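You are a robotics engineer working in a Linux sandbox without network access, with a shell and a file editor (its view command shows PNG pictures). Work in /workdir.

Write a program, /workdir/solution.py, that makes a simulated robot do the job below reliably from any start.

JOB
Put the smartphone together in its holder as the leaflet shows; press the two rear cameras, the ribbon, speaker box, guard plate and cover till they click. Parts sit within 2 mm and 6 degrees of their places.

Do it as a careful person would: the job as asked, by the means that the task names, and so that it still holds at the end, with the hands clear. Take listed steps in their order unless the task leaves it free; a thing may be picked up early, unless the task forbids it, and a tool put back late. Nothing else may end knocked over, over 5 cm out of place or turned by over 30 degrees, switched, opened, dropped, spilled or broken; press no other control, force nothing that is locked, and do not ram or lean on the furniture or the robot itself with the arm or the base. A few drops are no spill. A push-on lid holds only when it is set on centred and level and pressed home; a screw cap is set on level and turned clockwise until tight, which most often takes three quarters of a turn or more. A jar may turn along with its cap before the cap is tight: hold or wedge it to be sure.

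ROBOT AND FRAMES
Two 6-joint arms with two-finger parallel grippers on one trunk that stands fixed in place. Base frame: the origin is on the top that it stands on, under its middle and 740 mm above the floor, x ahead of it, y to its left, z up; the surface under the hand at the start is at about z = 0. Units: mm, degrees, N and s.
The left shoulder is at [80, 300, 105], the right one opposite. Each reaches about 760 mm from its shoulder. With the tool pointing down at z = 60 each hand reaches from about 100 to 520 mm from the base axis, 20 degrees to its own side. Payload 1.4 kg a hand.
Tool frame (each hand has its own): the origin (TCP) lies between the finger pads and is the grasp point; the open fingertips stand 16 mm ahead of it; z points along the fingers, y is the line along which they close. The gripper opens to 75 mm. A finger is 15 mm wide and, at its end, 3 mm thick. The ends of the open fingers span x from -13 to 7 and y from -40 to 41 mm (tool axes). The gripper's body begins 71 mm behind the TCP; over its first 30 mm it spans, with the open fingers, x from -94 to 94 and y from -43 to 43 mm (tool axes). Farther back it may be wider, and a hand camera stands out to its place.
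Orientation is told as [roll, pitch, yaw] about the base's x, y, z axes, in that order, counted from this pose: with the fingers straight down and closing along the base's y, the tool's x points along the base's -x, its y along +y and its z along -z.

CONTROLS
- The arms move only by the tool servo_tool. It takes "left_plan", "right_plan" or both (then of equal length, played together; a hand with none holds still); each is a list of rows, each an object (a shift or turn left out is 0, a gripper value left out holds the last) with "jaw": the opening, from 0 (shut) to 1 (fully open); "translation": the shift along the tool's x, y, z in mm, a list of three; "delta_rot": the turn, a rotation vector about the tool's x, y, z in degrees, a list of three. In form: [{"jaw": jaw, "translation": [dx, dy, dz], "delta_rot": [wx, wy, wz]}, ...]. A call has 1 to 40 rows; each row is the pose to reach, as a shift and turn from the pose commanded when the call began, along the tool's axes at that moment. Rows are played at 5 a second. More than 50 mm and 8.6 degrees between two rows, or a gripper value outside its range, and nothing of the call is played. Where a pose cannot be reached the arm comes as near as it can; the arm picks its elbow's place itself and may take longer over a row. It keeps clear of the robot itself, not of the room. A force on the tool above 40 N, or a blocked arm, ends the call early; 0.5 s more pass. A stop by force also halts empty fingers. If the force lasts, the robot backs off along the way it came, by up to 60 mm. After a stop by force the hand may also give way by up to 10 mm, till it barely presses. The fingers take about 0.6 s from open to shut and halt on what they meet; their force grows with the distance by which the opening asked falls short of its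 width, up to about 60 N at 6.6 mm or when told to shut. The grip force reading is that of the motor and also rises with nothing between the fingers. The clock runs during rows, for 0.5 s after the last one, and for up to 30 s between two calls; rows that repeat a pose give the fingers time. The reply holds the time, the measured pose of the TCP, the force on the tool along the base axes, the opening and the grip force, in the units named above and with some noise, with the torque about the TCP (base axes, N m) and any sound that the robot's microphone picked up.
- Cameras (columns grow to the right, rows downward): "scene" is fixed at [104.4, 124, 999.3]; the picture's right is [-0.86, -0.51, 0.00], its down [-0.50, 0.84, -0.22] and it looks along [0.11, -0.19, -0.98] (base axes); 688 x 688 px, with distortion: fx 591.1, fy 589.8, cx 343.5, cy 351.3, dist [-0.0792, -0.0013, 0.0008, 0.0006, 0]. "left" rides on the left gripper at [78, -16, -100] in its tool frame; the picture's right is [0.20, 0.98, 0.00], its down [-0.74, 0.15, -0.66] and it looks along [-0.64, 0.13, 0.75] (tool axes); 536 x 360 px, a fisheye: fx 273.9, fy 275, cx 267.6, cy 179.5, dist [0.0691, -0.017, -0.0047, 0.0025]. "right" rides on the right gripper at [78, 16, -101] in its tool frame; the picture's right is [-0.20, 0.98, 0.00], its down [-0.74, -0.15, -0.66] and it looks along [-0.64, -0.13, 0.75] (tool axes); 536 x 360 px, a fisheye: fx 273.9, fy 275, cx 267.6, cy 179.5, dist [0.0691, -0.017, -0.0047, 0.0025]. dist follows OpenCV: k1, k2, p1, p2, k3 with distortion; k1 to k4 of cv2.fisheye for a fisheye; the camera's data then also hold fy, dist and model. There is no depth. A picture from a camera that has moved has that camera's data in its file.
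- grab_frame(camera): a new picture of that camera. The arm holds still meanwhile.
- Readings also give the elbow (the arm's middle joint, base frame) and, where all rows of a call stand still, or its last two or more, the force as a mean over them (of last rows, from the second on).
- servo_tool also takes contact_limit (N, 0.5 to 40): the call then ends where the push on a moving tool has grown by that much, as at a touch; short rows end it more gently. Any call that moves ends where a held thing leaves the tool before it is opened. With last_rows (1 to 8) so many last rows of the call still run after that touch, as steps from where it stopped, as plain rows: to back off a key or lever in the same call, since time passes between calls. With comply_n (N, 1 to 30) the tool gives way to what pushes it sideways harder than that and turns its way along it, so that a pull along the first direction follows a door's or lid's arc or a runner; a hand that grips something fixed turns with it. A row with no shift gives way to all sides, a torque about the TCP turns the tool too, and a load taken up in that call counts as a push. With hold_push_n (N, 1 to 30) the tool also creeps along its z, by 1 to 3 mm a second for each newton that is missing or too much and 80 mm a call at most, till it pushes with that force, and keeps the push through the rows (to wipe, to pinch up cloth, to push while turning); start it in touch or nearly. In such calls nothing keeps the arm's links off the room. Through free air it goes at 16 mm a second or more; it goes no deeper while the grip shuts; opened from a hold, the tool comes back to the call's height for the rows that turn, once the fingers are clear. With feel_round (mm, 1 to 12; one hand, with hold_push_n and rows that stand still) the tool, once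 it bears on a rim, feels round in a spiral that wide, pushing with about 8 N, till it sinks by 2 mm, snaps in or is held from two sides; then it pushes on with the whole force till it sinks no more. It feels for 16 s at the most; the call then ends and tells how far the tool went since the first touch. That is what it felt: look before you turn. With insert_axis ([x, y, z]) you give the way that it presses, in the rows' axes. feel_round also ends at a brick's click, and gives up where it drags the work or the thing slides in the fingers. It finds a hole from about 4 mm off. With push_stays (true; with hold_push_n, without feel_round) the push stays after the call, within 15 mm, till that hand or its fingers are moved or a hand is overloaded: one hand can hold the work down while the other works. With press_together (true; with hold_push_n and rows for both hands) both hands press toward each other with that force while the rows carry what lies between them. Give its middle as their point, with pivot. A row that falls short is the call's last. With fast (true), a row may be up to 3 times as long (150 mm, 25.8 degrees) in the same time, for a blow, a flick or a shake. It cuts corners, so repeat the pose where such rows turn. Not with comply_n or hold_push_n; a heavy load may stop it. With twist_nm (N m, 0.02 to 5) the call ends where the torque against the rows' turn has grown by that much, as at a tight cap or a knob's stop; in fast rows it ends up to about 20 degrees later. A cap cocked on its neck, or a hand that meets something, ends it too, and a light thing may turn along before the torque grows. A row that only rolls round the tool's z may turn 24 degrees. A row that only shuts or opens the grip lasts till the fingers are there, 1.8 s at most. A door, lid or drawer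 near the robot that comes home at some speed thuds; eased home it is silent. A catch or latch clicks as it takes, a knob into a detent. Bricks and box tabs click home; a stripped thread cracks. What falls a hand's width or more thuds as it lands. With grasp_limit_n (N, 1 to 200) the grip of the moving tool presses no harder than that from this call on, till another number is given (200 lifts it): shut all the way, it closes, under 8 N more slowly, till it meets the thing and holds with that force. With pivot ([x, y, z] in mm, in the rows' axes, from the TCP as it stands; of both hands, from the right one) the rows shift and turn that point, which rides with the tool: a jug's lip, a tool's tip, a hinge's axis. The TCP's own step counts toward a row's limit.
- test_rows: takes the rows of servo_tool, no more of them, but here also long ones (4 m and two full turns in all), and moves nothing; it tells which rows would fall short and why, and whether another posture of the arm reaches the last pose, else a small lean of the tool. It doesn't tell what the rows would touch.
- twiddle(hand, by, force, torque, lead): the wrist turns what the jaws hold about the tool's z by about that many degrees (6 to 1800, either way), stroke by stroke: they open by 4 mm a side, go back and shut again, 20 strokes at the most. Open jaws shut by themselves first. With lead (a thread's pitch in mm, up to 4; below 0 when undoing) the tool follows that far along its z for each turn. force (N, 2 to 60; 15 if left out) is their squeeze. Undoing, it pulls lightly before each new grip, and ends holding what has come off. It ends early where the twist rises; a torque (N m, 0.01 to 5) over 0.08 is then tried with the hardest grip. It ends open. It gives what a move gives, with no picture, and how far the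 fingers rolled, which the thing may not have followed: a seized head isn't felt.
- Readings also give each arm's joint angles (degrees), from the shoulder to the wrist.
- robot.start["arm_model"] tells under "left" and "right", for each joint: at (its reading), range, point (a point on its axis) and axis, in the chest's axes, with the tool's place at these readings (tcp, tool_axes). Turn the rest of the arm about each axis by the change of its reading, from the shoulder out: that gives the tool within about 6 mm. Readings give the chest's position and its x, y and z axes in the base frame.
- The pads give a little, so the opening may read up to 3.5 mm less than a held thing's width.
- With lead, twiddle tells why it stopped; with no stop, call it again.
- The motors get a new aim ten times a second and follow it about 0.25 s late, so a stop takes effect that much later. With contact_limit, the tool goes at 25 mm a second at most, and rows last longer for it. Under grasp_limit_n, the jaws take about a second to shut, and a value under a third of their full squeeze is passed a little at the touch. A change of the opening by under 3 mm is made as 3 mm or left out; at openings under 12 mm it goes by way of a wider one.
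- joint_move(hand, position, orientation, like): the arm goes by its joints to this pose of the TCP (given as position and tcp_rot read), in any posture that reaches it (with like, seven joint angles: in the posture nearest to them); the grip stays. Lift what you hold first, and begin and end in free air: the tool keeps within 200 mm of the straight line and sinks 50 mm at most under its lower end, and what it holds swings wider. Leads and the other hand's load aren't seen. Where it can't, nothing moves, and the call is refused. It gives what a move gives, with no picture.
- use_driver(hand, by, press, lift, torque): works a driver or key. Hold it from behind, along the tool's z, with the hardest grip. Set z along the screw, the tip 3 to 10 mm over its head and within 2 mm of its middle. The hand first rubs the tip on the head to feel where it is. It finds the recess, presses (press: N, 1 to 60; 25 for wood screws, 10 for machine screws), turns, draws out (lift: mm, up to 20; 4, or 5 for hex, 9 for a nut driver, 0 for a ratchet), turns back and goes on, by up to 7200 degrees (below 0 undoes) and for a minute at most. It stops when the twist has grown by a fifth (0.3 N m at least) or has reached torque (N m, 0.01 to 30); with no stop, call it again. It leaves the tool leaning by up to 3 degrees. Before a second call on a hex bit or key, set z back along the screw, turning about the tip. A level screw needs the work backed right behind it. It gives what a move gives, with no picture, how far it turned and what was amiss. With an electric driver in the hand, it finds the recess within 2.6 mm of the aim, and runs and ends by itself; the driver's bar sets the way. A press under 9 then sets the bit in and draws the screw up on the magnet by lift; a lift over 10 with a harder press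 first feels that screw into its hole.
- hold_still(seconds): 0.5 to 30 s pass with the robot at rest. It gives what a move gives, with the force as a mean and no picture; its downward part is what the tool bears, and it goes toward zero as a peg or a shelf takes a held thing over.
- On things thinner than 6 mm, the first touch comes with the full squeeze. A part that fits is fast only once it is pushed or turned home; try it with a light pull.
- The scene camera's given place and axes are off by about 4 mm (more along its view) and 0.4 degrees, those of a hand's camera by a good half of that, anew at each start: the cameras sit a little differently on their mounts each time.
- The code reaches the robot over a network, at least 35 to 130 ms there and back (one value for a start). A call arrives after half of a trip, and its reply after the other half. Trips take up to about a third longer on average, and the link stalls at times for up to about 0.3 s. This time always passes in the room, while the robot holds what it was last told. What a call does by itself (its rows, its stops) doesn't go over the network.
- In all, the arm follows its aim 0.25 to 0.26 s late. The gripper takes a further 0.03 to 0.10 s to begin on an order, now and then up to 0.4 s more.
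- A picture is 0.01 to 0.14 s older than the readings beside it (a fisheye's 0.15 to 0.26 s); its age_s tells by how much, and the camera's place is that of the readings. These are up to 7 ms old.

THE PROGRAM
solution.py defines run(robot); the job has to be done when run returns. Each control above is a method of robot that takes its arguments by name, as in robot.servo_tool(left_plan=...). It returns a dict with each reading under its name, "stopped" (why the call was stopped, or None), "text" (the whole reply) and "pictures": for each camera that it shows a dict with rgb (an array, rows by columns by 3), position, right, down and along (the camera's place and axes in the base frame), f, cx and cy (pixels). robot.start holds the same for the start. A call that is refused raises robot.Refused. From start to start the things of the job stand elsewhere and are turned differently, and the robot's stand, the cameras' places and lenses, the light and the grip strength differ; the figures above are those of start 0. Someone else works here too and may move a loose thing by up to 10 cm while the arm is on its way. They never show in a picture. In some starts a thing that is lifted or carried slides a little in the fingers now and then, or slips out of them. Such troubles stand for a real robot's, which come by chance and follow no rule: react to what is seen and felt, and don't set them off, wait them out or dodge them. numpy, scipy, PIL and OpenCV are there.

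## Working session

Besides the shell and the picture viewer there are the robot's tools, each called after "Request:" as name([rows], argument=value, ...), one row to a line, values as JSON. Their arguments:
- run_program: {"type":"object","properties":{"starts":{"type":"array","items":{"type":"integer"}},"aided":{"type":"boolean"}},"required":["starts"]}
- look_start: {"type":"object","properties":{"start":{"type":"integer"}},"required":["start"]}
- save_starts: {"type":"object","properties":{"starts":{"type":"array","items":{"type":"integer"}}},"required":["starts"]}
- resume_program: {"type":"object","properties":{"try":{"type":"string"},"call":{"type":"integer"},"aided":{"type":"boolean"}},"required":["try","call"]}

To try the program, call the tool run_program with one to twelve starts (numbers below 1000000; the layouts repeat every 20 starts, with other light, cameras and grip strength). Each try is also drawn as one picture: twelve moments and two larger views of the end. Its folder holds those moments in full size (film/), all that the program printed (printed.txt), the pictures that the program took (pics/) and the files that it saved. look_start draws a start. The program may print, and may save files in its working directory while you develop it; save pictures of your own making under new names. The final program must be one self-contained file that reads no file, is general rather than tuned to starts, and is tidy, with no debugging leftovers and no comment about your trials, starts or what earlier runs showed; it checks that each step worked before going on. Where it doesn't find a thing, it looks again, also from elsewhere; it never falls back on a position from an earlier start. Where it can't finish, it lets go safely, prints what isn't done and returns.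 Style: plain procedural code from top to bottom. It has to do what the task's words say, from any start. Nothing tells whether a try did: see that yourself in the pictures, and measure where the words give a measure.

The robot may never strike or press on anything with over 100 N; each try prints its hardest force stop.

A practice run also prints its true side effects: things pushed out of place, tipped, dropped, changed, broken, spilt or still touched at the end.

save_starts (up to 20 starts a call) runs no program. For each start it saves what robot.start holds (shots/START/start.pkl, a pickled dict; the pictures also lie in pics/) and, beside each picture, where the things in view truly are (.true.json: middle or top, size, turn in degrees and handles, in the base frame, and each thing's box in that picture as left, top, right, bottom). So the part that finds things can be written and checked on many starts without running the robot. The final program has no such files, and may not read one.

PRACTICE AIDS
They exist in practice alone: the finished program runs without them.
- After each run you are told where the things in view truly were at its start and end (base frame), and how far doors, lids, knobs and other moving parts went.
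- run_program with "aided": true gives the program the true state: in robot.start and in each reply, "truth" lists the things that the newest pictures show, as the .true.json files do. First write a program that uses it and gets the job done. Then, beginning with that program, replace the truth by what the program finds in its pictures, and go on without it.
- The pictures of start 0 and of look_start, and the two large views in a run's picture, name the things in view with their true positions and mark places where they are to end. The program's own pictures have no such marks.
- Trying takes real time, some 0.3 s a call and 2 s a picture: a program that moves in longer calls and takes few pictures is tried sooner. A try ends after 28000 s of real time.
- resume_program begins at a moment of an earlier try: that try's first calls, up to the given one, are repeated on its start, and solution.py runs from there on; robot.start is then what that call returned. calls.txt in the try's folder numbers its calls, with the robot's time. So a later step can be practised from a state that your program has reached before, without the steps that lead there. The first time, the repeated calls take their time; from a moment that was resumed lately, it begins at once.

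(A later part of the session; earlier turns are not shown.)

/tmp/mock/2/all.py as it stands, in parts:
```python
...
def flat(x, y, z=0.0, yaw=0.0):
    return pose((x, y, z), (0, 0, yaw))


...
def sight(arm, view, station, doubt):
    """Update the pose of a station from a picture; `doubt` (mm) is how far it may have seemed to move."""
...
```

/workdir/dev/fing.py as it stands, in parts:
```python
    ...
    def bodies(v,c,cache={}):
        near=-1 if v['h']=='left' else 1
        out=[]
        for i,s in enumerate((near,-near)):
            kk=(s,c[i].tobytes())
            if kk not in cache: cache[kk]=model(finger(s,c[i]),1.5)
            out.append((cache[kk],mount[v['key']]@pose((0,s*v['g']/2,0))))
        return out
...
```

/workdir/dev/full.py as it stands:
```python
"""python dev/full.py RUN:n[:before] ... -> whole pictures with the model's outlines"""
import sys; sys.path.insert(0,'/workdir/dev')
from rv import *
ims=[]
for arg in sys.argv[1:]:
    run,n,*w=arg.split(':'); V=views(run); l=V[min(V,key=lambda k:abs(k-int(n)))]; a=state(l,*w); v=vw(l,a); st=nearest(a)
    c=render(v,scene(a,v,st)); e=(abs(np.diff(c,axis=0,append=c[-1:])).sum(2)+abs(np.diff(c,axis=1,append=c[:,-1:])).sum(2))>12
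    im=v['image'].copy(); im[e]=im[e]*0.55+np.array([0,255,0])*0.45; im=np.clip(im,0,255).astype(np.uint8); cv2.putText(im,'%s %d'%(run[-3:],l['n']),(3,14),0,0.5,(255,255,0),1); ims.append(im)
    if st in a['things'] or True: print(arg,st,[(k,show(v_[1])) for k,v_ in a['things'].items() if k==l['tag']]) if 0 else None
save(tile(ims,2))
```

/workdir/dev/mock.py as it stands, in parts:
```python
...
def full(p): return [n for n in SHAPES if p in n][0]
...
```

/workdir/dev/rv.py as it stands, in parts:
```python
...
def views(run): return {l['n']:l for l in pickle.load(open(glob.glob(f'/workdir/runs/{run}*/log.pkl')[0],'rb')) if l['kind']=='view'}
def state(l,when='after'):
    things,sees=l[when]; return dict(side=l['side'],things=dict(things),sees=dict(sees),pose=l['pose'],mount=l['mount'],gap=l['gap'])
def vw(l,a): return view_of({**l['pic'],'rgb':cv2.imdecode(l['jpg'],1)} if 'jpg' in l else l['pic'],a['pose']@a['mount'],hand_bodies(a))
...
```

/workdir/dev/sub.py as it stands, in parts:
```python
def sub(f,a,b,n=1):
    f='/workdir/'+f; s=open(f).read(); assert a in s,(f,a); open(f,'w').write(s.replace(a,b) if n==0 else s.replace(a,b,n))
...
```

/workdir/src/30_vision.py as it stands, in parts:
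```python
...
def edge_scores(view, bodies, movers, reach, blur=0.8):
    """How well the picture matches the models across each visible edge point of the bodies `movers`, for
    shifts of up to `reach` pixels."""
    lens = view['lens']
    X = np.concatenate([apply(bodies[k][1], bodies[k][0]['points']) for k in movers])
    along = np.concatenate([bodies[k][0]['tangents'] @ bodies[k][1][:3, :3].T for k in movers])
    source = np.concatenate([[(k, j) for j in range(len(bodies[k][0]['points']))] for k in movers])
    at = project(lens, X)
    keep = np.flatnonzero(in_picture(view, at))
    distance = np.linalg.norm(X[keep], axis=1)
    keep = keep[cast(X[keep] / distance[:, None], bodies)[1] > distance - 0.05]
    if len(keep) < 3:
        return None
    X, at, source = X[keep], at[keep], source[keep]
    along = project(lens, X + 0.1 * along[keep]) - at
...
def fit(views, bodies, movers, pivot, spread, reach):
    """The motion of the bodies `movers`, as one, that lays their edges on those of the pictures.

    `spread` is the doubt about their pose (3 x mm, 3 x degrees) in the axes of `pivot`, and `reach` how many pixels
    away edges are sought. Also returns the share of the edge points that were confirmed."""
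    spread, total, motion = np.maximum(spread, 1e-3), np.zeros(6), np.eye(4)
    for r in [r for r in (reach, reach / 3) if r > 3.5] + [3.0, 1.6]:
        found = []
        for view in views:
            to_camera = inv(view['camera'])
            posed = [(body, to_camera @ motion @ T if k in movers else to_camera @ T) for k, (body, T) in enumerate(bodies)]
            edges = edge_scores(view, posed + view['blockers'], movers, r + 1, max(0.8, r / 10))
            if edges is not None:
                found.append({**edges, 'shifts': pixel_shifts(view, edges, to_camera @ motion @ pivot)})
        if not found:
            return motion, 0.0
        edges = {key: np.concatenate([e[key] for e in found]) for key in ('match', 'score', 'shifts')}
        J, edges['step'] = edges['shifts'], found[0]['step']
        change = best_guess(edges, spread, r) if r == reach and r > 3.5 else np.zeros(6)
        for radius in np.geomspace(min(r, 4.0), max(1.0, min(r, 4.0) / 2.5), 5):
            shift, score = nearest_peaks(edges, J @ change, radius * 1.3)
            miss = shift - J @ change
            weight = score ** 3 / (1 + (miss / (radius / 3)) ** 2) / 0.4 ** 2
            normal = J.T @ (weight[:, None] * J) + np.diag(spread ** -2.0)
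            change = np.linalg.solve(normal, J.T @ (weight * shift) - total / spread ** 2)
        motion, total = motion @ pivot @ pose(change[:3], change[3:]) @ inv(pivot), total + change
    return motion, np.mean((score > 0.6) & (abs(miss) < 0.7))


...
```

```bash
cd /workdir && ls runs/034_start415 | head -20; python - <<'E'
import pickle,numpy as np
L=pickle.load(open('runs/034_start415/log.pkl','rb'))
for l in L:
    if l['kind']=='call' and 877<=l['n']<=886:
        r=l['rep']; print(l['n'],l['name'],len(l['kw'].get('left_plan',l['kw'].get('right_plan',[]))),r['left_position'],r['left_tcp_rot'],r['left_contact_force'],r['left_joint angles'],r['right_position'])
E
python - <<'E'
import json,glob
for f in sorted(glob.glob('/workdir/shots/*/pics/*scene*.true.json'))[:20]:
    d=json.load(open(f)); d=d if isinstance(d,list) else d.get('things',d)
    print(f.split('/')[3],[(t['name'],t.get('centre'),t.get('size')) for t in d if t['name'] not in ('coin motor','selfie camera','ear speaker','socket board','motherboard','small camera','large camera','pouch battery','link ribbon','guard plate','speaker box','finger reader','smartphone frame') and 'rest' not in t['name'] and 'holder' not in t['name'] and 'cover' not in t['name']])
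E
```

```text
calls.txt
film
film.png
log.pkl
pics
printed.txt
solution.py
state_117.pkl
state_132.pkl
state_169.pkl
state_188.pkl
state_227.pkl
state_24.pkl
state_246.pkl
state_289.pkl
state_302.pkl
state_363.pkl
state_378.pkl
state_41.pkl
state_431.pkl
877 servo_tool 8 [315.8, 401.2, 78.2] [-0.4, 0.2, 21.8] [-5.5, -3.0, -2.8] [-21.9, 11.4, 0.0, 102.8, 66.1, 89.6, 0.0] [176.3, -468.7, 128.5]
879 servo_tool 8 [211.5, 427.9, 79.8] [0.2, 0.5, 40.0] [4.9, 2.2, 1.9] [-40.0, -5.1, 0.0, 119.9, 65.7, 90.2, 0.0] [176.9, -468.9, 128.7]
881 servo_tool 11 [437.2, 399.7, 76.5] [-0.3, 0.1, 14.8] [-9.2, -1.9, -3.3] [-14.9, 38.0, 0.0, 65.0, 77.2, 89.7, -0.1] [177.2, -469.2, 129.0]
883 servo_tool 8 [448.5, 392.7, 78.3] [3.9, 5.3, 16.9] [-18.5, -1.7, -5.4] [-12.5, 48.0, 0.0, 48.6, 89.0, 93.5, 4.4] [177.2, -469.1, 129.2]
884 servo_tool 12 [433.9, 390.0, 76.9] [3.6, 4.7, 16.2] [12.5, 1.8, 2.5] [-12.5, 42.1, 0.0, 59.1, 83.8, 93.3, 3.7] [177.2, -469.1, 129.2]
885 joint_move 0 [432.9, 390.7, 75.8] [3.7, 4.9, 16.3] [-3.7, -1.7, -1.1] [-12.6, 42.1, 0.0, 59.4, 83.7, 93.4, 3.7] [177.2, -469.1, 129.2]
886 servo_tool 16 [299.4, -2.5, 78.5] [-0.1, 0.5, -51.6] [4.7, -7.7, 1.9] [51.6, 37.2, 0.0, 65.8, 77.5, 89.9, -0.1] [177.2, -469.1, 129.2]
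0 [('green slim plug', [395.0, 406.0, 4.0], [12.0, 7.0, 28.0])]
1 [('green slim plug', [395.0, 406.0, 4.0], [12.0, 7.0, 28.0])]
10 [('yellow round plug', [397.0, 294.0, 5.0], [9.0, 9.0, 32.0]), ('yellow wide plug', [394.0, 334.0, 4.0], [16.0, 8.0, 35.0]), ('green wide plug', [394.0, 246.0, 4.0], [16.0, 8.0, 35.0])]
11 [('green slim plug', [395.0, 406.0, 4.0], [12.0, 7.0, 28.0])]
12 [('green slim plug', [395.0, 356.0, 4.0], [12.0, 7.0, 28.0]), ('green wide plug', [394.0, 396.0, 4.0], [16.0, 8.0, 35.0])]
13 [('yellow wide plug', [344.0, 284.0, 4.0], [16.0, 8.0, 35.0]), ('black slim plug', [345.0, 332.0, 4.0], [12.0, 7.0, 28.0]), ('yellow round plug', [347.0, 244.0, 5.0], [9.0, 9.0, 32.0]), ('smartphone leaflet', [540.0, -319.0, 133.0], [420.0, 193.0, 265.0])]
14 [('green slim plug', [395.0, 356.0, 4.0], [12.0, 7.0, 28.0]), ('green wide plug', [394.0, 396.0, 4.0], [16.0, 8.0, 35.0])]
15 [('green slim plug', [395.0, 406.0, 4.0], [12.0, 7.0, 28.0])]
16 [('green slim plug', [395.0, 406.0, 4.0], [12.0, 7.0, 28.0])]
17 [('green slim plug', [395.0, 406.0, 4.0], [12.0, 7.0, 28.0])]
18 [('green slim plug', [395.0, 506.0, 4.0], [12.0, 7.0, 28.0])]
19 [('yellow round plug', [397.0, 294.0, 5.0], [9.0, 9.0, 32.0]), ('yellow wide plug', [394.0, 334.0, 4.0], [16.0, 8.0, 35.0]), ('green wide plug', [394.0, 246.0, 4.0], [16.0, 8.0, 35.0])]
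2 [('green slim plug', [395.0, 506.0, 4.0], [12.0, 7.0, 28.0])]
3 [('green slim plug', [395.0, 306.0, 4.0], [12.0, 7.0, 28.0]), ('green wide plug', [394.0, 346.0, 4.0], [16.0, 8.0, 35.0]), ('yellow round plug', [397.0, 394.0, 5.0], [9.0, 9.0, 32.0])]
4 [('green slim plug', [395.0, 506.0, 4.0], [12.0, 7.0, 28.0])]
5 [('yellow wide plug', [344.0, 284.0, 4.0], [16.0, 8.0, 35.0]), ('black slim plug', [345.0, 332.0, 4.0], [12.0, 7.0, 28.0]), ('yellow round plug', [347.0, 244.0, 5.0], [9.0, 9.0, 32.0]), ('black wide plug', [344.0, 372.0, 4.0], [16.0, 8.0, 35.0])]
6 [('green slim plug', [395.0, 306.0, 4.0], [12.0, 7.0, 28.0]), ('green wide plug', [394.0, 346.0, 4.0], [16.0, 8.0, 35.0]), ('yellow round plug', [397.0, 394.0, 5.0], [9.0, 9.0, 32.0])]
7 [('green slim plug', [395.0, 306.0, 4.0], [12.0, 7.0, 28.0]), ('green wide plug', [394.0, 346.0, 4.0], [16.0, 8.0, 35.0]), ('yellow round plug', [397.0, 394.0, 5.0], [9.0, 9.0, 32.0])]
8 [('yellow round plug', [397.0, 294.0, 5.0], [9.0, 9.0, 32.0]), ('yellow wide plug', [394.0, 334.0, 4.0], [16.0, 8.0, 35.0]), ('green wide plug', [394.0, 246.0, 4.0], [16.0, 8.0, 35.0]), ('black slim plug', [395.0, 382.0, 4.0], [12.0, 7.0, 28.0]), ('green slim plug', [395.0, 206.0, 4.0], [12.0, 7.0, 28.0])]
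9 [('green slim plug', [395.0, 406.0, 4.0], [12.0, 7.0, 28.0])]
```

View /workdir/start0/pics/000_scene.png

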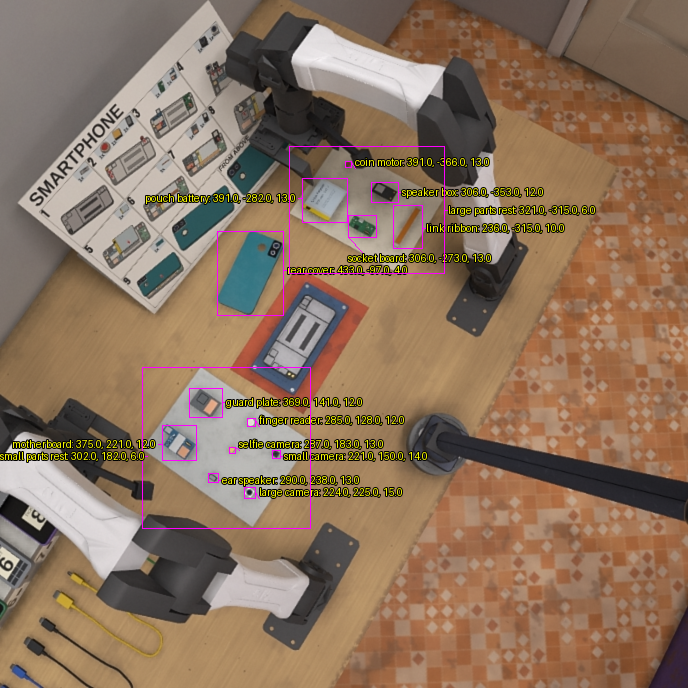

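```bash
cd /workdir && for s in 409:380:392 409:628:640 409:712:722 401:640:650; do IFS=: read a b c <<< "$s"; echo "-- $a"; awk -F'[][]' -v b=$b -v c=$c '$2>=b && $2<=c' runs/034_start$a/trace.txt | cut -c1-140; done; python dev/full.py 034_start409:387:before 034_start409:635:before 034_start409:719:before 034_start401:648:before 034_start416:9 034_start409:281
```

```text
-- 409
[381]    sight small rest 12 0.47
[381] spot small camera [292.  55.   0.] False {'name': 'small camera', 'centre': [236.0, 144.0, 14.0], 'size': [10.0, 10.0, 7.0], 'yaw': -7
[387]    sight small rest 8 0.43
[387]   !! observe Gone('small rest')
[387] spot small camera [235. 140.  12.] False {'name': 'small camera', 'centre': [236.0, 144.0, 14.0], 'size': [10.0, 10.0, 7.0], 'yaw': -7
[389]    sight small rest 12 0.40
[389] spot small camera [367.  55.] False {'name': 'small camera', 'centre': [236.0, 144.0, 14.0], 'size': [10.0, 10.0, 7.0], 'yaw': -76.0, 
[391]    sight small rest 12 0.60
[391] spot small camera [292. 130.] False {'name': 'small camera', 'centre': [236.0, 144.0, 14.0], 'size': [10.0, 10.0, 7.0], 'yaw': -76.0, 
-- 409
[630]   brought [ 0.2  -0.63  0.38  0.15 -0.22  1.3 ] calls 4
[632]   grasp gap 55.2 16.4 TRUE tilt 0 z [11.0, 16.0] yaw 2.0
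[635]    sight holder 12 0.30
[635]   !! observe Gone('holder')
[635]   LOST holder
[639] spot holder [298. -33.   0.] [290.34 -24.19   0.     0.     0.   -91.31]
[639]   plan right (180, 0, 0) frame 
-- 409
[713]    >> heard: snap
[715] == guard plate
[715]   plan left (90, 0, 0) frame 
[719]    sight small rest 12 0.46
[719]   !! observe Gone('small rest')
[719]   LOST small rest
-- 401
[640]   DROPPED at [ 359.  -156.8   71. ] 4 10
[640]   !! place Gone('pouch battery')
[640]   LOST pouch battery
[644] spot pouch battery [ 356. -157.    0.] False {'name': 'pouch battery', 'centre': [380.0, -260.0, 13.0], 'size': [69.0, 56.0, 4.0], 'ya
[646]    sight large rest 12 0.58
[648]    sight large rest 5 0.47
[648]   !! observe Gone('large rest')
[648] spot pouch battery [ 380. -259.   12.] False {'name': 'pouch battery', 'centre': [380.0, -260.0, 13.0], 'size': [69.0, 56.0, 4.0], 'ya
[650] spot pouch battery [ 431. -157.] False {'name': 'pouch battery', 'centre': [380.0, -260.0, 13.0], 'size': [69.0, 56.0, 4.0], 'yaw': -8
```

View /tmp/v.png

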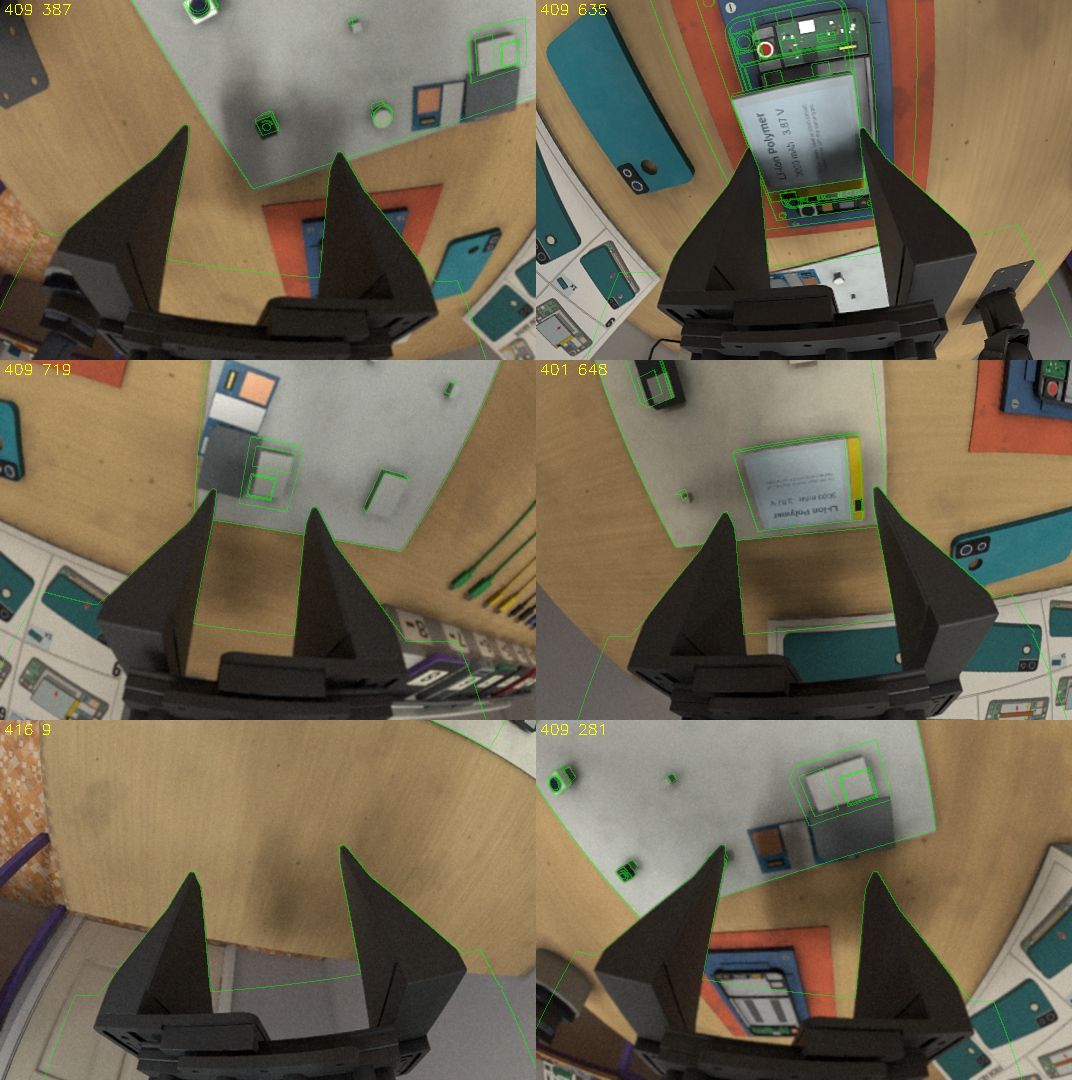

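```bash
cd /workdir && cp -r src dev/src_old5 && cat dev/lib.py | head -40 && cat dev/sub.py && cat dev/pl.py && sed -n 1,200p dev/mock.py | cut -c1-220
```

```text
import glob,pickle,sys,time
for _f in sorted(glob.glob('/workdir/src/[0-9]*.py')): exec(compile(open(_f).read(),_f,'exec'))
np.set_printoptions(suppress=True,linewidth=200,precision=2)
def save(o,f='/tmp/v.png'): cv2.imwrite(f,np.clip(o,0,255).astype(np.uint8)[...,::-1])
def render(view,bodies):
    h,w=view['image'].shape[:2]; uv=np.stack(np.meshgrid(np.arange(w),np.arange(h)),-1).astype(float)
    return cast(rays_of(view['lens'],uv),bodies)[0]
def zoom_pixels(view,P,half,n=300,up=None):
    """pixels of a virtual pinhole zoom on camera-frame point P"""
    z=np.array(P,float); z=z/np.linalg.norm(z); up=np.array([0,1,0.]) if up is None else up; x=np.cross(z,up); x/=np.linalg.norm(x); y=np.cross(z,x)
    hw,hh=(half,half) if np.isscalar(half) else half
    u,v=np.meshgrid(np.linspace(-hw,hw,int(n*hw/hh)),np.linspace(-hh,hh,n))
    return project(view['lens'],np.array(P)+u[...,None]*x+v[...,None]*y)
def gam(o,gain=1.2): return np.clip(255*(np.maximum(o[...,:3],0)*gain/255.)**0.75,0,255).astype(np.uint8)
def pair(view,bodies,P,half,n=300,up=None):
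    uv=zoom_pixels(view,P,half,n,up); return gam(sample(view['image'],uv)),gam(cast(rays_of(view['lens'],uv),bodies)[0])
def overlay(view,bodies,P,half,n=300,up=None,gain=1.2):
    uv=zoom_pixels(view,P,half,n,up); a=gam(sample(view['image'],uv),gain); c=cast(rays_of(view['lens'],uv),bodies)[0]
    e=(abs(np.diff(c,axis=0,append=c[-1:])).sum(2)+abs(np.diff(c,axis=1,append=c[:,-1:])).sum(2))>12
    a[e]=(a[e]*0.4+np.array([0,255,0])*0.6); return a
def tile(ims,cols):
    h=max(i.shape[0] for i in ims); w=max(i.shape[1] for i in ims); W=np.zeros((h*((len(ims)+cols-1)//cols),w*cols,3),np.uint8)
    for k,i in enumerate(ims): W[h*(k//cols):h*(k//cols)+i.shape[0],w*(k%cols):w*(k%cols)+i.shape[1]]=i
    return W
def ortho(v,O,xr,yr,z,res):
    x,y=np.meshgrid(np.arange(*xr,res),np.arange(yr[1],yr[0],-res)); X=apply(inv(v['C'])@O,np.stack([x,y,x*0+z],-1)); uv=project(v['view']['lens'],X).astype(np.float32)
    o=sample(v['view']['image'],uv); m=cv2.remap(v['view']['free'].astype(np.float32),uv[...,0],uv[...,1],cv2.INTER_LINEAR); r=np.linalg.norm(X,axis=-1); h=apply(inv(O),v['C'][:3,3])[2]-z
    return o,m*(h/r*130/r)**6
def stack(vs,O,xr,yr,z,res,gain=1.5,step=10):
    a=[ortho(v,O,xr,yr,z,res) for v in vs]; o=sum(i*w[...,None] for i,w in a)/(sum(w for i,w in a)[...,None]+1e-12); o=gam(o,gain).copy()
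    for x in range(int(np.ceil(xr[0]/step))*step,xr[1],step):
        cv2.putText(o,str(x),(int((x-xr[0])/res)-8,12),0,0.4,(255,255,0),1)
        for y in range(int(np.ceil(yr[0]/step))*step,yr[1],step): c=(int((x-xr[0])/res),int((yr[1]-y)/res)); cv2.circle(o,c,1,(0,255,0),-1); cv2.putText(o,str(y),(0,c[1]),0,0.4,(255,255,0),1)
    return o
def load_pic(f):
    import json
    p=json.load(open(f[:-4]+'.json')); p['rgb']=cv2.imread(f)[...,::-1].copy(); return p
TRACE = lambda *a: None; truth = lambda n: ''
def show(T): return np.r_[T[:3, 3], turn_of(T)].round(2)
def sub(f,a,b,n=1):
    f='/workdir/'+f; s=open(f).read(); assert a in s,(f,a); open(f,'w').write(s.replace(a,b) if n==0 else s.replace(a,b,n))
def cut(f,a,b,new):
    f='/workdir/'+f; s=open(f).read(); i=s.index(a); j=len(s) if b is None else s.index(b,i+1); open(f,'w').write(s[:i]+new+s[j:])
import sys; sys.path.insert(0,'/workdir/dev')
from lib import *
Ls=pickle.load(open('dev/layouts.pkl','rb'))
class R: pass
for n in range(20):
    r=R(); r.start=pickle.load(open(f'shots/{n}/start.pkl','rb')); things=first_things()
    arms=[make_arm(r,s,things) for s in ('left','right')]
    t=time.time()
    for a in arms: a['sees']={s:Ls[n,s] for s in ('holder','small rest','large rest','rear cover')}; a['parked']=True
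    out=[]
    for name,p in PARTS.items():
      for k in range(2):
        try: a,g,base,seat=plan(arms,name,[])
        except RuntimeError: out.append(name[:4]+':NONE'); break
        c=strain(a,name,g['tool'])+strain(a,base,seat@g['tool'])
        out.append('%s%d%s%s/%.0f'%(a['side'][0].upper(),g['key'][1],'%+d'%g['key'][2] if g['key'][2] else '','p%d'%g['key'][3] if g['key'][3] else '',drop_height(a,name,base,seat@g['tool'],g['width']))+('(%.0f)'%c if c>4.5 else '')+('>%s'%[*seat[:2,3].tolist(),round(yaw_of(seat))] if base=='holder' else ''))
        for b in arms: b['parked']=b is not a
        things[name]=(base,seat)
        if base!='holder': break
      things[name]=(p['base'],p['seat'])
    print(n,' '.join(out),'%.0fs'%(time.time()-t))
"""Kinematic mock of the robot, to catch code errors: python dev/mock.py LAYOUT [event ...]
events: slip:PART  move:THING:dx,dy,dyaw  off:PART:dx,dy,dyaw  only:PART,PART  mute:PART"""
import sys, os, pickle
os.makedirs('/tmp/mock', exist_ok=True); N = int(sys.argv[1]); EV = [e.split(':') for e in sys.argv[2:]]
os.makedirs('/tmp/mock/%d' % N, exist_ok=True); os.chdir('/tmp/mock/%d' % N)
import glob
exec(compile(''.join(open(f).read() for f in sorted(glob.glob('/workdir/src/[0-9]*.py')) + ['/workdir/dev/harness.py', '/workdir/dev/spies.py']), 'all.py', 'exec'))
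open('all.py', 'w').write(''.join(open(f).read() for f in sorted(glob.glob('/workdir/src/[0-9]*.py')) + ['/workdir/dev/harness.py', '/workdir/dev/spies.py']))
def full(p): return [n for n in SHAPES if p in n][0]
def event(kind, name):
    for e in EV:
        if e[0] == kind and full(e[1]) == name: EV.remove(e); return [float(x) for x in e[2].split(',')] if len(e) > 2 else [0]
class Mock:
    class Refused(Exception): pass
    def __init__(s):
        s.start = pickle.load(open(f'/workdir/shots/{N}/start.pkl', 'rb')); Ls = pickle.load(open('/workdir/dev/layouts.pkl', 'rb'))
        s.things = first_things(); s.arms = {k: make_arm(s, k, s.things) for k in ('left', 'right')}; s.t = 0; s.snapped = set()
        sees = {st: Ls[N, st] for st in STATIONS}
        for a in s.arms.values(): a['sees'] = sees; a['gap'] = 75.0
        s.W = s.arms['left']; s.rng = np.random.default_rng(1); s.rays = None
    def world(s, n): return where(s.arms[lineage(s.W, n)[-1]] if lineage(s.W, n)[-1] in s.arms else s.W, n)
    def reply(s, text='', stopped=None):
        r = {'text': text, 'stopped': stopped, 'time_s': s.t, 'pictures': {}}
        for k, a in s.arms.items():
            r.update({k + '_position': a['pose'][:3, 3].tolist(), k + '_tcp_rot': Rotation.from_matrix((a['pose'] @ DOWN)[:3, :3]).as_euler('xyz', degrees=True).tolist(),
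                      k + '_finger_gap': a['gap'], k + '_finger_force': 12 * bool(held_by(a)), k + '_joint angles': np.insert(a['joints'], 2, 0).tolist()})
        return r
    def land(s, name, T):
        p = PARTS[name]; s.things.pop(name, None); seat = s.world(p['base']) @ p['seat']; d = inv(seat) @ T; e = event('off', name)
        if e: d = flat(e[0], e[1], 0, e[2]); s.things[name] = p['base'], p['seat'] @ d @ pose((0, 0, 0.6)); return
        if np.linalg.norm(d[:2, 3]) < 1: s.things[name] = p['base'], raised(p['seat'], 1.2 * bool(p['spot'])); return
        H = s.world('holder'); bodies = [(SHAPES[n], inv(H) @ s.world(n)) for n in SHAPES if n != name and lineage(s.W, n)[-1] not in s.arms]
        s.things[name] = 'holder', lying_pose(bodies, name, inv(H) @ T); print('   mock: landed', name, show(s.world(name)))
    def servo_tool(s, left_plan=None, right_plan=None, **o):
        side = 'left' if left_plan else 'right'; a = s.arms[side]; rows = left_plan or right_plan; T0 = forward(a, a['aim'])[0]; text = ''; prev = np.zeros(6)
        assert 1 <= len(rows) <= 40
        for k, row in enumerate(rows):
            cur = np.r_[row['translation'], row['delta_rot']]; s.t += 0.2
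            if np.linalg.norm(cur[:3] - prev[:3]) > 50 or np.linalg.norm(turn_of(inv(pose(turn=prev[3:])) @ pose(turn=cur[3:]))) > 8.6: print('REFUSED'); raise s.Refused('row too long')
            prev = cur; a['aim'] = inverse(a, T0 @ pose(cur[:3], cur[3:]), a['aim']); band = friction(a, a['joints'])
            q = np.clip(a['joints'], a['aim'] - band, a['aim'] + band); q = q + (q != a['joints']) * s.rng.normal(size=6) * 0.03
            tip = apply(forward(a, q)[0], (1.35, 0, TIP))
            if a['gap'] < 1:
                for n, p in PARTS.items():
                    if lineage(s.W, n)[-1] == 'holder' and np.linalg.norm(s.world(n)[:2, 3] - apply(a['pose'], (1.35, 0, TIP))[:2]) < 3.5 and n == LAST.get('tag'):
                        top = s.world(n)[2, 3] + (p['spot'] or (0, 0, 2.5))[2]; deep = top - tip[2]
                        if deep > 0: T = raised(forward(a, q)[0], deep); q = inverse(a, T, q) if deep < 1.5 else a['joints']
                        if deep > 8 and p['spot'] and n not in s.snapped and not event('mute', n) and np.linalg.norm(gap_to(s.things[n][1], p['seat'])[:2]) < 1: s.snapped.add(n); s.things[n] = p['base'], p['seat']; text 
                        if 0 < deep < 8 and abs(a['aim'] - q)[0] > 0.4: s.things[n] = p['base'], raised(p['seat'], 1.2 * bool(p['spot'] and n not in s.snapped))
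            a['joints'] = q; a['pose'] = forward(a, q)[0]; h = held_by(a)
            if h and k == 6 and np.linalg.norm(cur[:3]) > 40 and event('slip', h): s.land(h, s.world(h)); a['aim'] = q; a['gap'] = max(0, a['gap'] - 1.7); return s.reply('', 'the held thing left the tool')
            if 'jaw' in row:
                g = row['jaw'] * 75
                if h and g > a['gap'] + 1.5: s.land(h, s.world(h)); h = None
                if not h and g < a['gap']:
                    for n, p in PARTS.items():
                        d = inv(a['pose']) @ s.world(n); w = p['widths'][int(abs(d[1, 1]) > 0.7)]
                        if w and g < w < a['gap'] and abs(d[1, 3]) < 3 and abs(d[0, 3]) < (55 if n in GRIP_OFFSETS else 9) and (0 if n in GRIP_OFFSETS else 8) < d[2, 3] < (45 if n in GRIP_OFFSETS else 19) and n not in s.
                            d[1, 3] = 0; s.things[n] = side, d; a['gap'] = w - 1.1; h = n
                if not h: a['gap'] = max(0, g - 0.3) if g < 74 else 75.0
        e = LAST.get('tag') and event('move', LAST['tag'])
        if e:
            n = LAST['tag']; T = flat(e[0], e[1]) @ s.world(n) @ flat(0, 0, 0, e[2])
            if n in s.things: s.land(n, T)
            else: s.W['sees'][n] = T
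        return s.reply(text)
    def hold_still(s, seconds): return s.reply()
    def joint_move(s, hand, position, orientation, like):
        a = s.arms[hand]; a['aim'] = a['joints'] = np.delete(like, 2); a['pose'] = forward(a, a['aim'])[0]; return s.reply()
    def grab_frame(s, camera):
        p = dict(s.start['pictures'][camera])
        if camera != 'scene':
            a = s.arms[camera]; C = a['pose'] @ a['mount']
            if s.rays is None: s.rays = rays_of(p, np.stack(np.meshgrid(np.arange(536), np.arange(360)), -1).astype(float))
            bodies = [(SHAPES[n], inv(C) @ s.world(n)) for n in SHAPES if np.linalg.norm(s.world(n)[:2, 3] - a['pose'][:2, 3]) < 280] + hand_bodies(a)
            im = cast(s.rays, bodies)[0][..., :3].astype(np.float32); im = cv2.GaussianBlur(im ** 2, (0, 0), 0.8) ** 0.5
            p['rgb'] = np.clip(im + s.rng.normal(size=im.shape) * 2, 0, 255).astype(np.uint8)
        return {'text': '', 'pictures': {camera: p}}
only = [[full(p) for p in e[1].split(',')] for e in EV if e[0] == 'only']; M = Mock(); _install = install
def install(arms, name):
    if only and name not in only[0]:
        for things in (M.things, arms[0]['things']): things[name] = PARTS[name]['base'], PARTS[name]['seat']
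        M.snapped.add(name); return True
    return _install(arms, name)
exec(open('/workdir/dev/%s.py' % os.environ['T']).read()) if 'T' in os.environ else None
run(M)
for n, p in PARTS.items():
    d = gap_to(inv(M.world(p['base']) @ p['seat']) @ M.world(n), np.eye(4))
    if abs(d).max() > 0.1: print('WRONG', n, d)
```

```bash
cd /workdir && python - <<'E'
import sys; sys.path.insert(0,'dev')
from sub import *
sub('src/30_vision.py',"""    away edges are sought. Also returns the share of the edge points that were confirmed.\"\"\"""","""    away edges are sought. Also returns the share of the edge points that were confirmed; since a thing may have been
    taken from a group, one lesser body may be left out of that count.\"\"\"""")
sub('src/30_vision.py',"for key in ('match', 'score', 'shifts')}","for key in ('match', 'score', 'shifts', 'source')}")
sub('src/30_vision.py',"    return motion, np.mean((score > 0.6) & (abs(miss) < 0.7))","""    confirmed, counted = (score > 0.6) & (abs(miss) < 0.7), [edges['source'] != k for k in (-1, *movers)]
    STRICT[0] = confirmed.mean()
    return motion, max(confirmed[among].mean() for among in counted if among.mean() > 0.5)""")
sub('src/30_vision.py',"""    source = np.concatenate([[(k, j) for j in range(len(bodies[k][0]['points']))] for k in movers])""","""    source = np.concatenate([np.full(len(bodies[k][0]['points']), k) for k in movers])""")
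E
grep -n "source\|'edge'" src/*.py dev/*.py | grep -v "^dev/src" | cut -c1-150 | head -20
cat > dev/ident.py <<'E'
import sys; sys.path.insert(0,'/workdir/dev')
from rv import *
import re
STRICT=[0]
import lib; lib.STRICT=STRICT
for d in sorted(glob.glob('/workdir/runs/033*'))[:int(sys.argv[1])]:
    V=views(d.split('/')[-1]); out=[]
    for m in re.finditer(r'\[(\d+)\] spot (small rest|large rest) \[.*?\] \[',open(d+'/trace.txt').read()):
        l=V[int(m[1])]; a=state(l); v=vw(l,a); st=m[2]; T=a['sees'][st]
        if int(m[1])>40: continue
        for s in ('small rest','large rest'):
          for turn in (0,180):
            t={**a,'sees':{s:T@flat(0,0,0,turn)}}; sh=sight(t,v,s,12); out.append('%s%.2f/%.2f'%('*' if s==st and not turn else '',STRICT[0],sh))
        out.append('|')
    print(d[-3:],' '.join(out))
E
python dev/ident.py 12
```

```text
src/10_geometry.py:133:    return {'solids': solids, 'points': np.array(points), 'tangents': np.array(tangents), 'edge': np.array(edge)}
src/30_vision.py:85:    source = np.concatenate([np.full(len(bodies[k][0]['points']), k) for k in movers])
src/30_vision.py:92:    X, at, source = X[keep], at[keep], source[keep]
src/30_vision.py:114:    return {'X': X[good], 'at': at[good], 'across': across[good], 'source': source[good], 'step': step,
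src/30_vision.py:170:        edges = {key: np.concatenate([e[key] for e in found]) for key in ('match', 'score', 'shifts', 'source')}
src/30_vision.py:180:    confirmed, counted = (score > 0.6) & (abs(miss) < 0.7), [edges['source'] != k for k in (-1, *movers)]
dev/ba.py:1:"""Bundle adjustment of the float literals of the model source.
dev/ba.py:35:        P0={m:pts(base,m,M[m]['edge']) for m in used}; D={m:np.zeros((n,)+P0[m].shape) for m in used}
dev/ba.py:40:                if any((r1!=r0).any() for s0,s1 in zip(base['SHAPES'][m]['solids'],q['SHAPES'][m]['solids']) for r0,r1 in zip(s0['rims'],
dev/ba.py:49:                m=e['source'][:,0]==bi
dev/ba.py:51:                A[m,:n]=np.einsum('pc,apc->pa',G[m,:3]@b[bi][1][:3,:3],D[poses[k][0]][:,e['source'][m,1]])
dev/fing.py:52:                m=e['source'][:,0]==i
dev/fing.py:54:                ed=b[i][0]['edge'][e['source'][m,1]]; p0=edgepts(b[i][0]['solids'],ed)
302 *0.91/0.94 0.29/0.35 0.34/0.46 0.29/0.39 | 0.22/0.27 0.24/0.29 *0.90/0.94 0.28/0.32 |
303 *0.96/0.97 0.25/0.30 0.21/0.27 0.28/0.35 | 0.26/0.32 0.21/0.26 *0.95/0.96 0.28/0.29 |
304 *0.92/0.96 0.31/0.36 0.21/0.29 0.29/0.38 | 0.21/0.28 0.16/0.18 *0.91/0.95 0.23/0.24 |
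305 *0.88/0.94 0.26/0.32 0.28/0.36 0.30/0.37 | 0.29/0.36 0.19/0.23 *0.96/0.97 0.27/0.31 |
306 *0.93/0.94 0.28/0.35 0.32/0.39 0.30/0.38 | 0.26/0.33 0.10/0.12 *0.93/0.96 0.34/0.40 |
307 *0.92/0.95 0.30/0.35 0.29/0.39 0.29/0.38 | 0.20/0.27 0.22/0.26 *0.94/0.96 0.29/0.32 |
308 *0.94/0.96 0.30/0.38 0.26/0.34 0.29/0.36 | 0.27/0.36 0.09/0.11 *0.95/0.97 0.27/0.33 |
310 *0.96/0.98 0.27/0.33 0.24/0.32 0.25/0.32 | 0.23/0.30 0.20/0.24 *0.93/0.97 0.35/0.42 |
312 *0.87/0.93 0.28/0.33 0.21/0.27 0.27/0.36 | 0.21/0.26 0.23/0.30 *0.91/0.98 0.28/0.32 |
314 *0.94/0.97 0.30/0.36 0.32/0.42 0.30/0.38 | 0.20/0.27 0.14/0.15 *0.91/0.96 0.31/0.38 |
317 *0.89/0.96 0.32/0.38 0.33/0.43 0.32/0.43 | 0.28/0.39 0.17/0.19 *0.96/0.98 0.27/0.38 |
318 *0.91/0.98 0.30/0.34 0.20/0.28 0.27/0.37 | 0.20/0.25 0.22/0.27 *0.92/0.96 0.27/0.32 |
```

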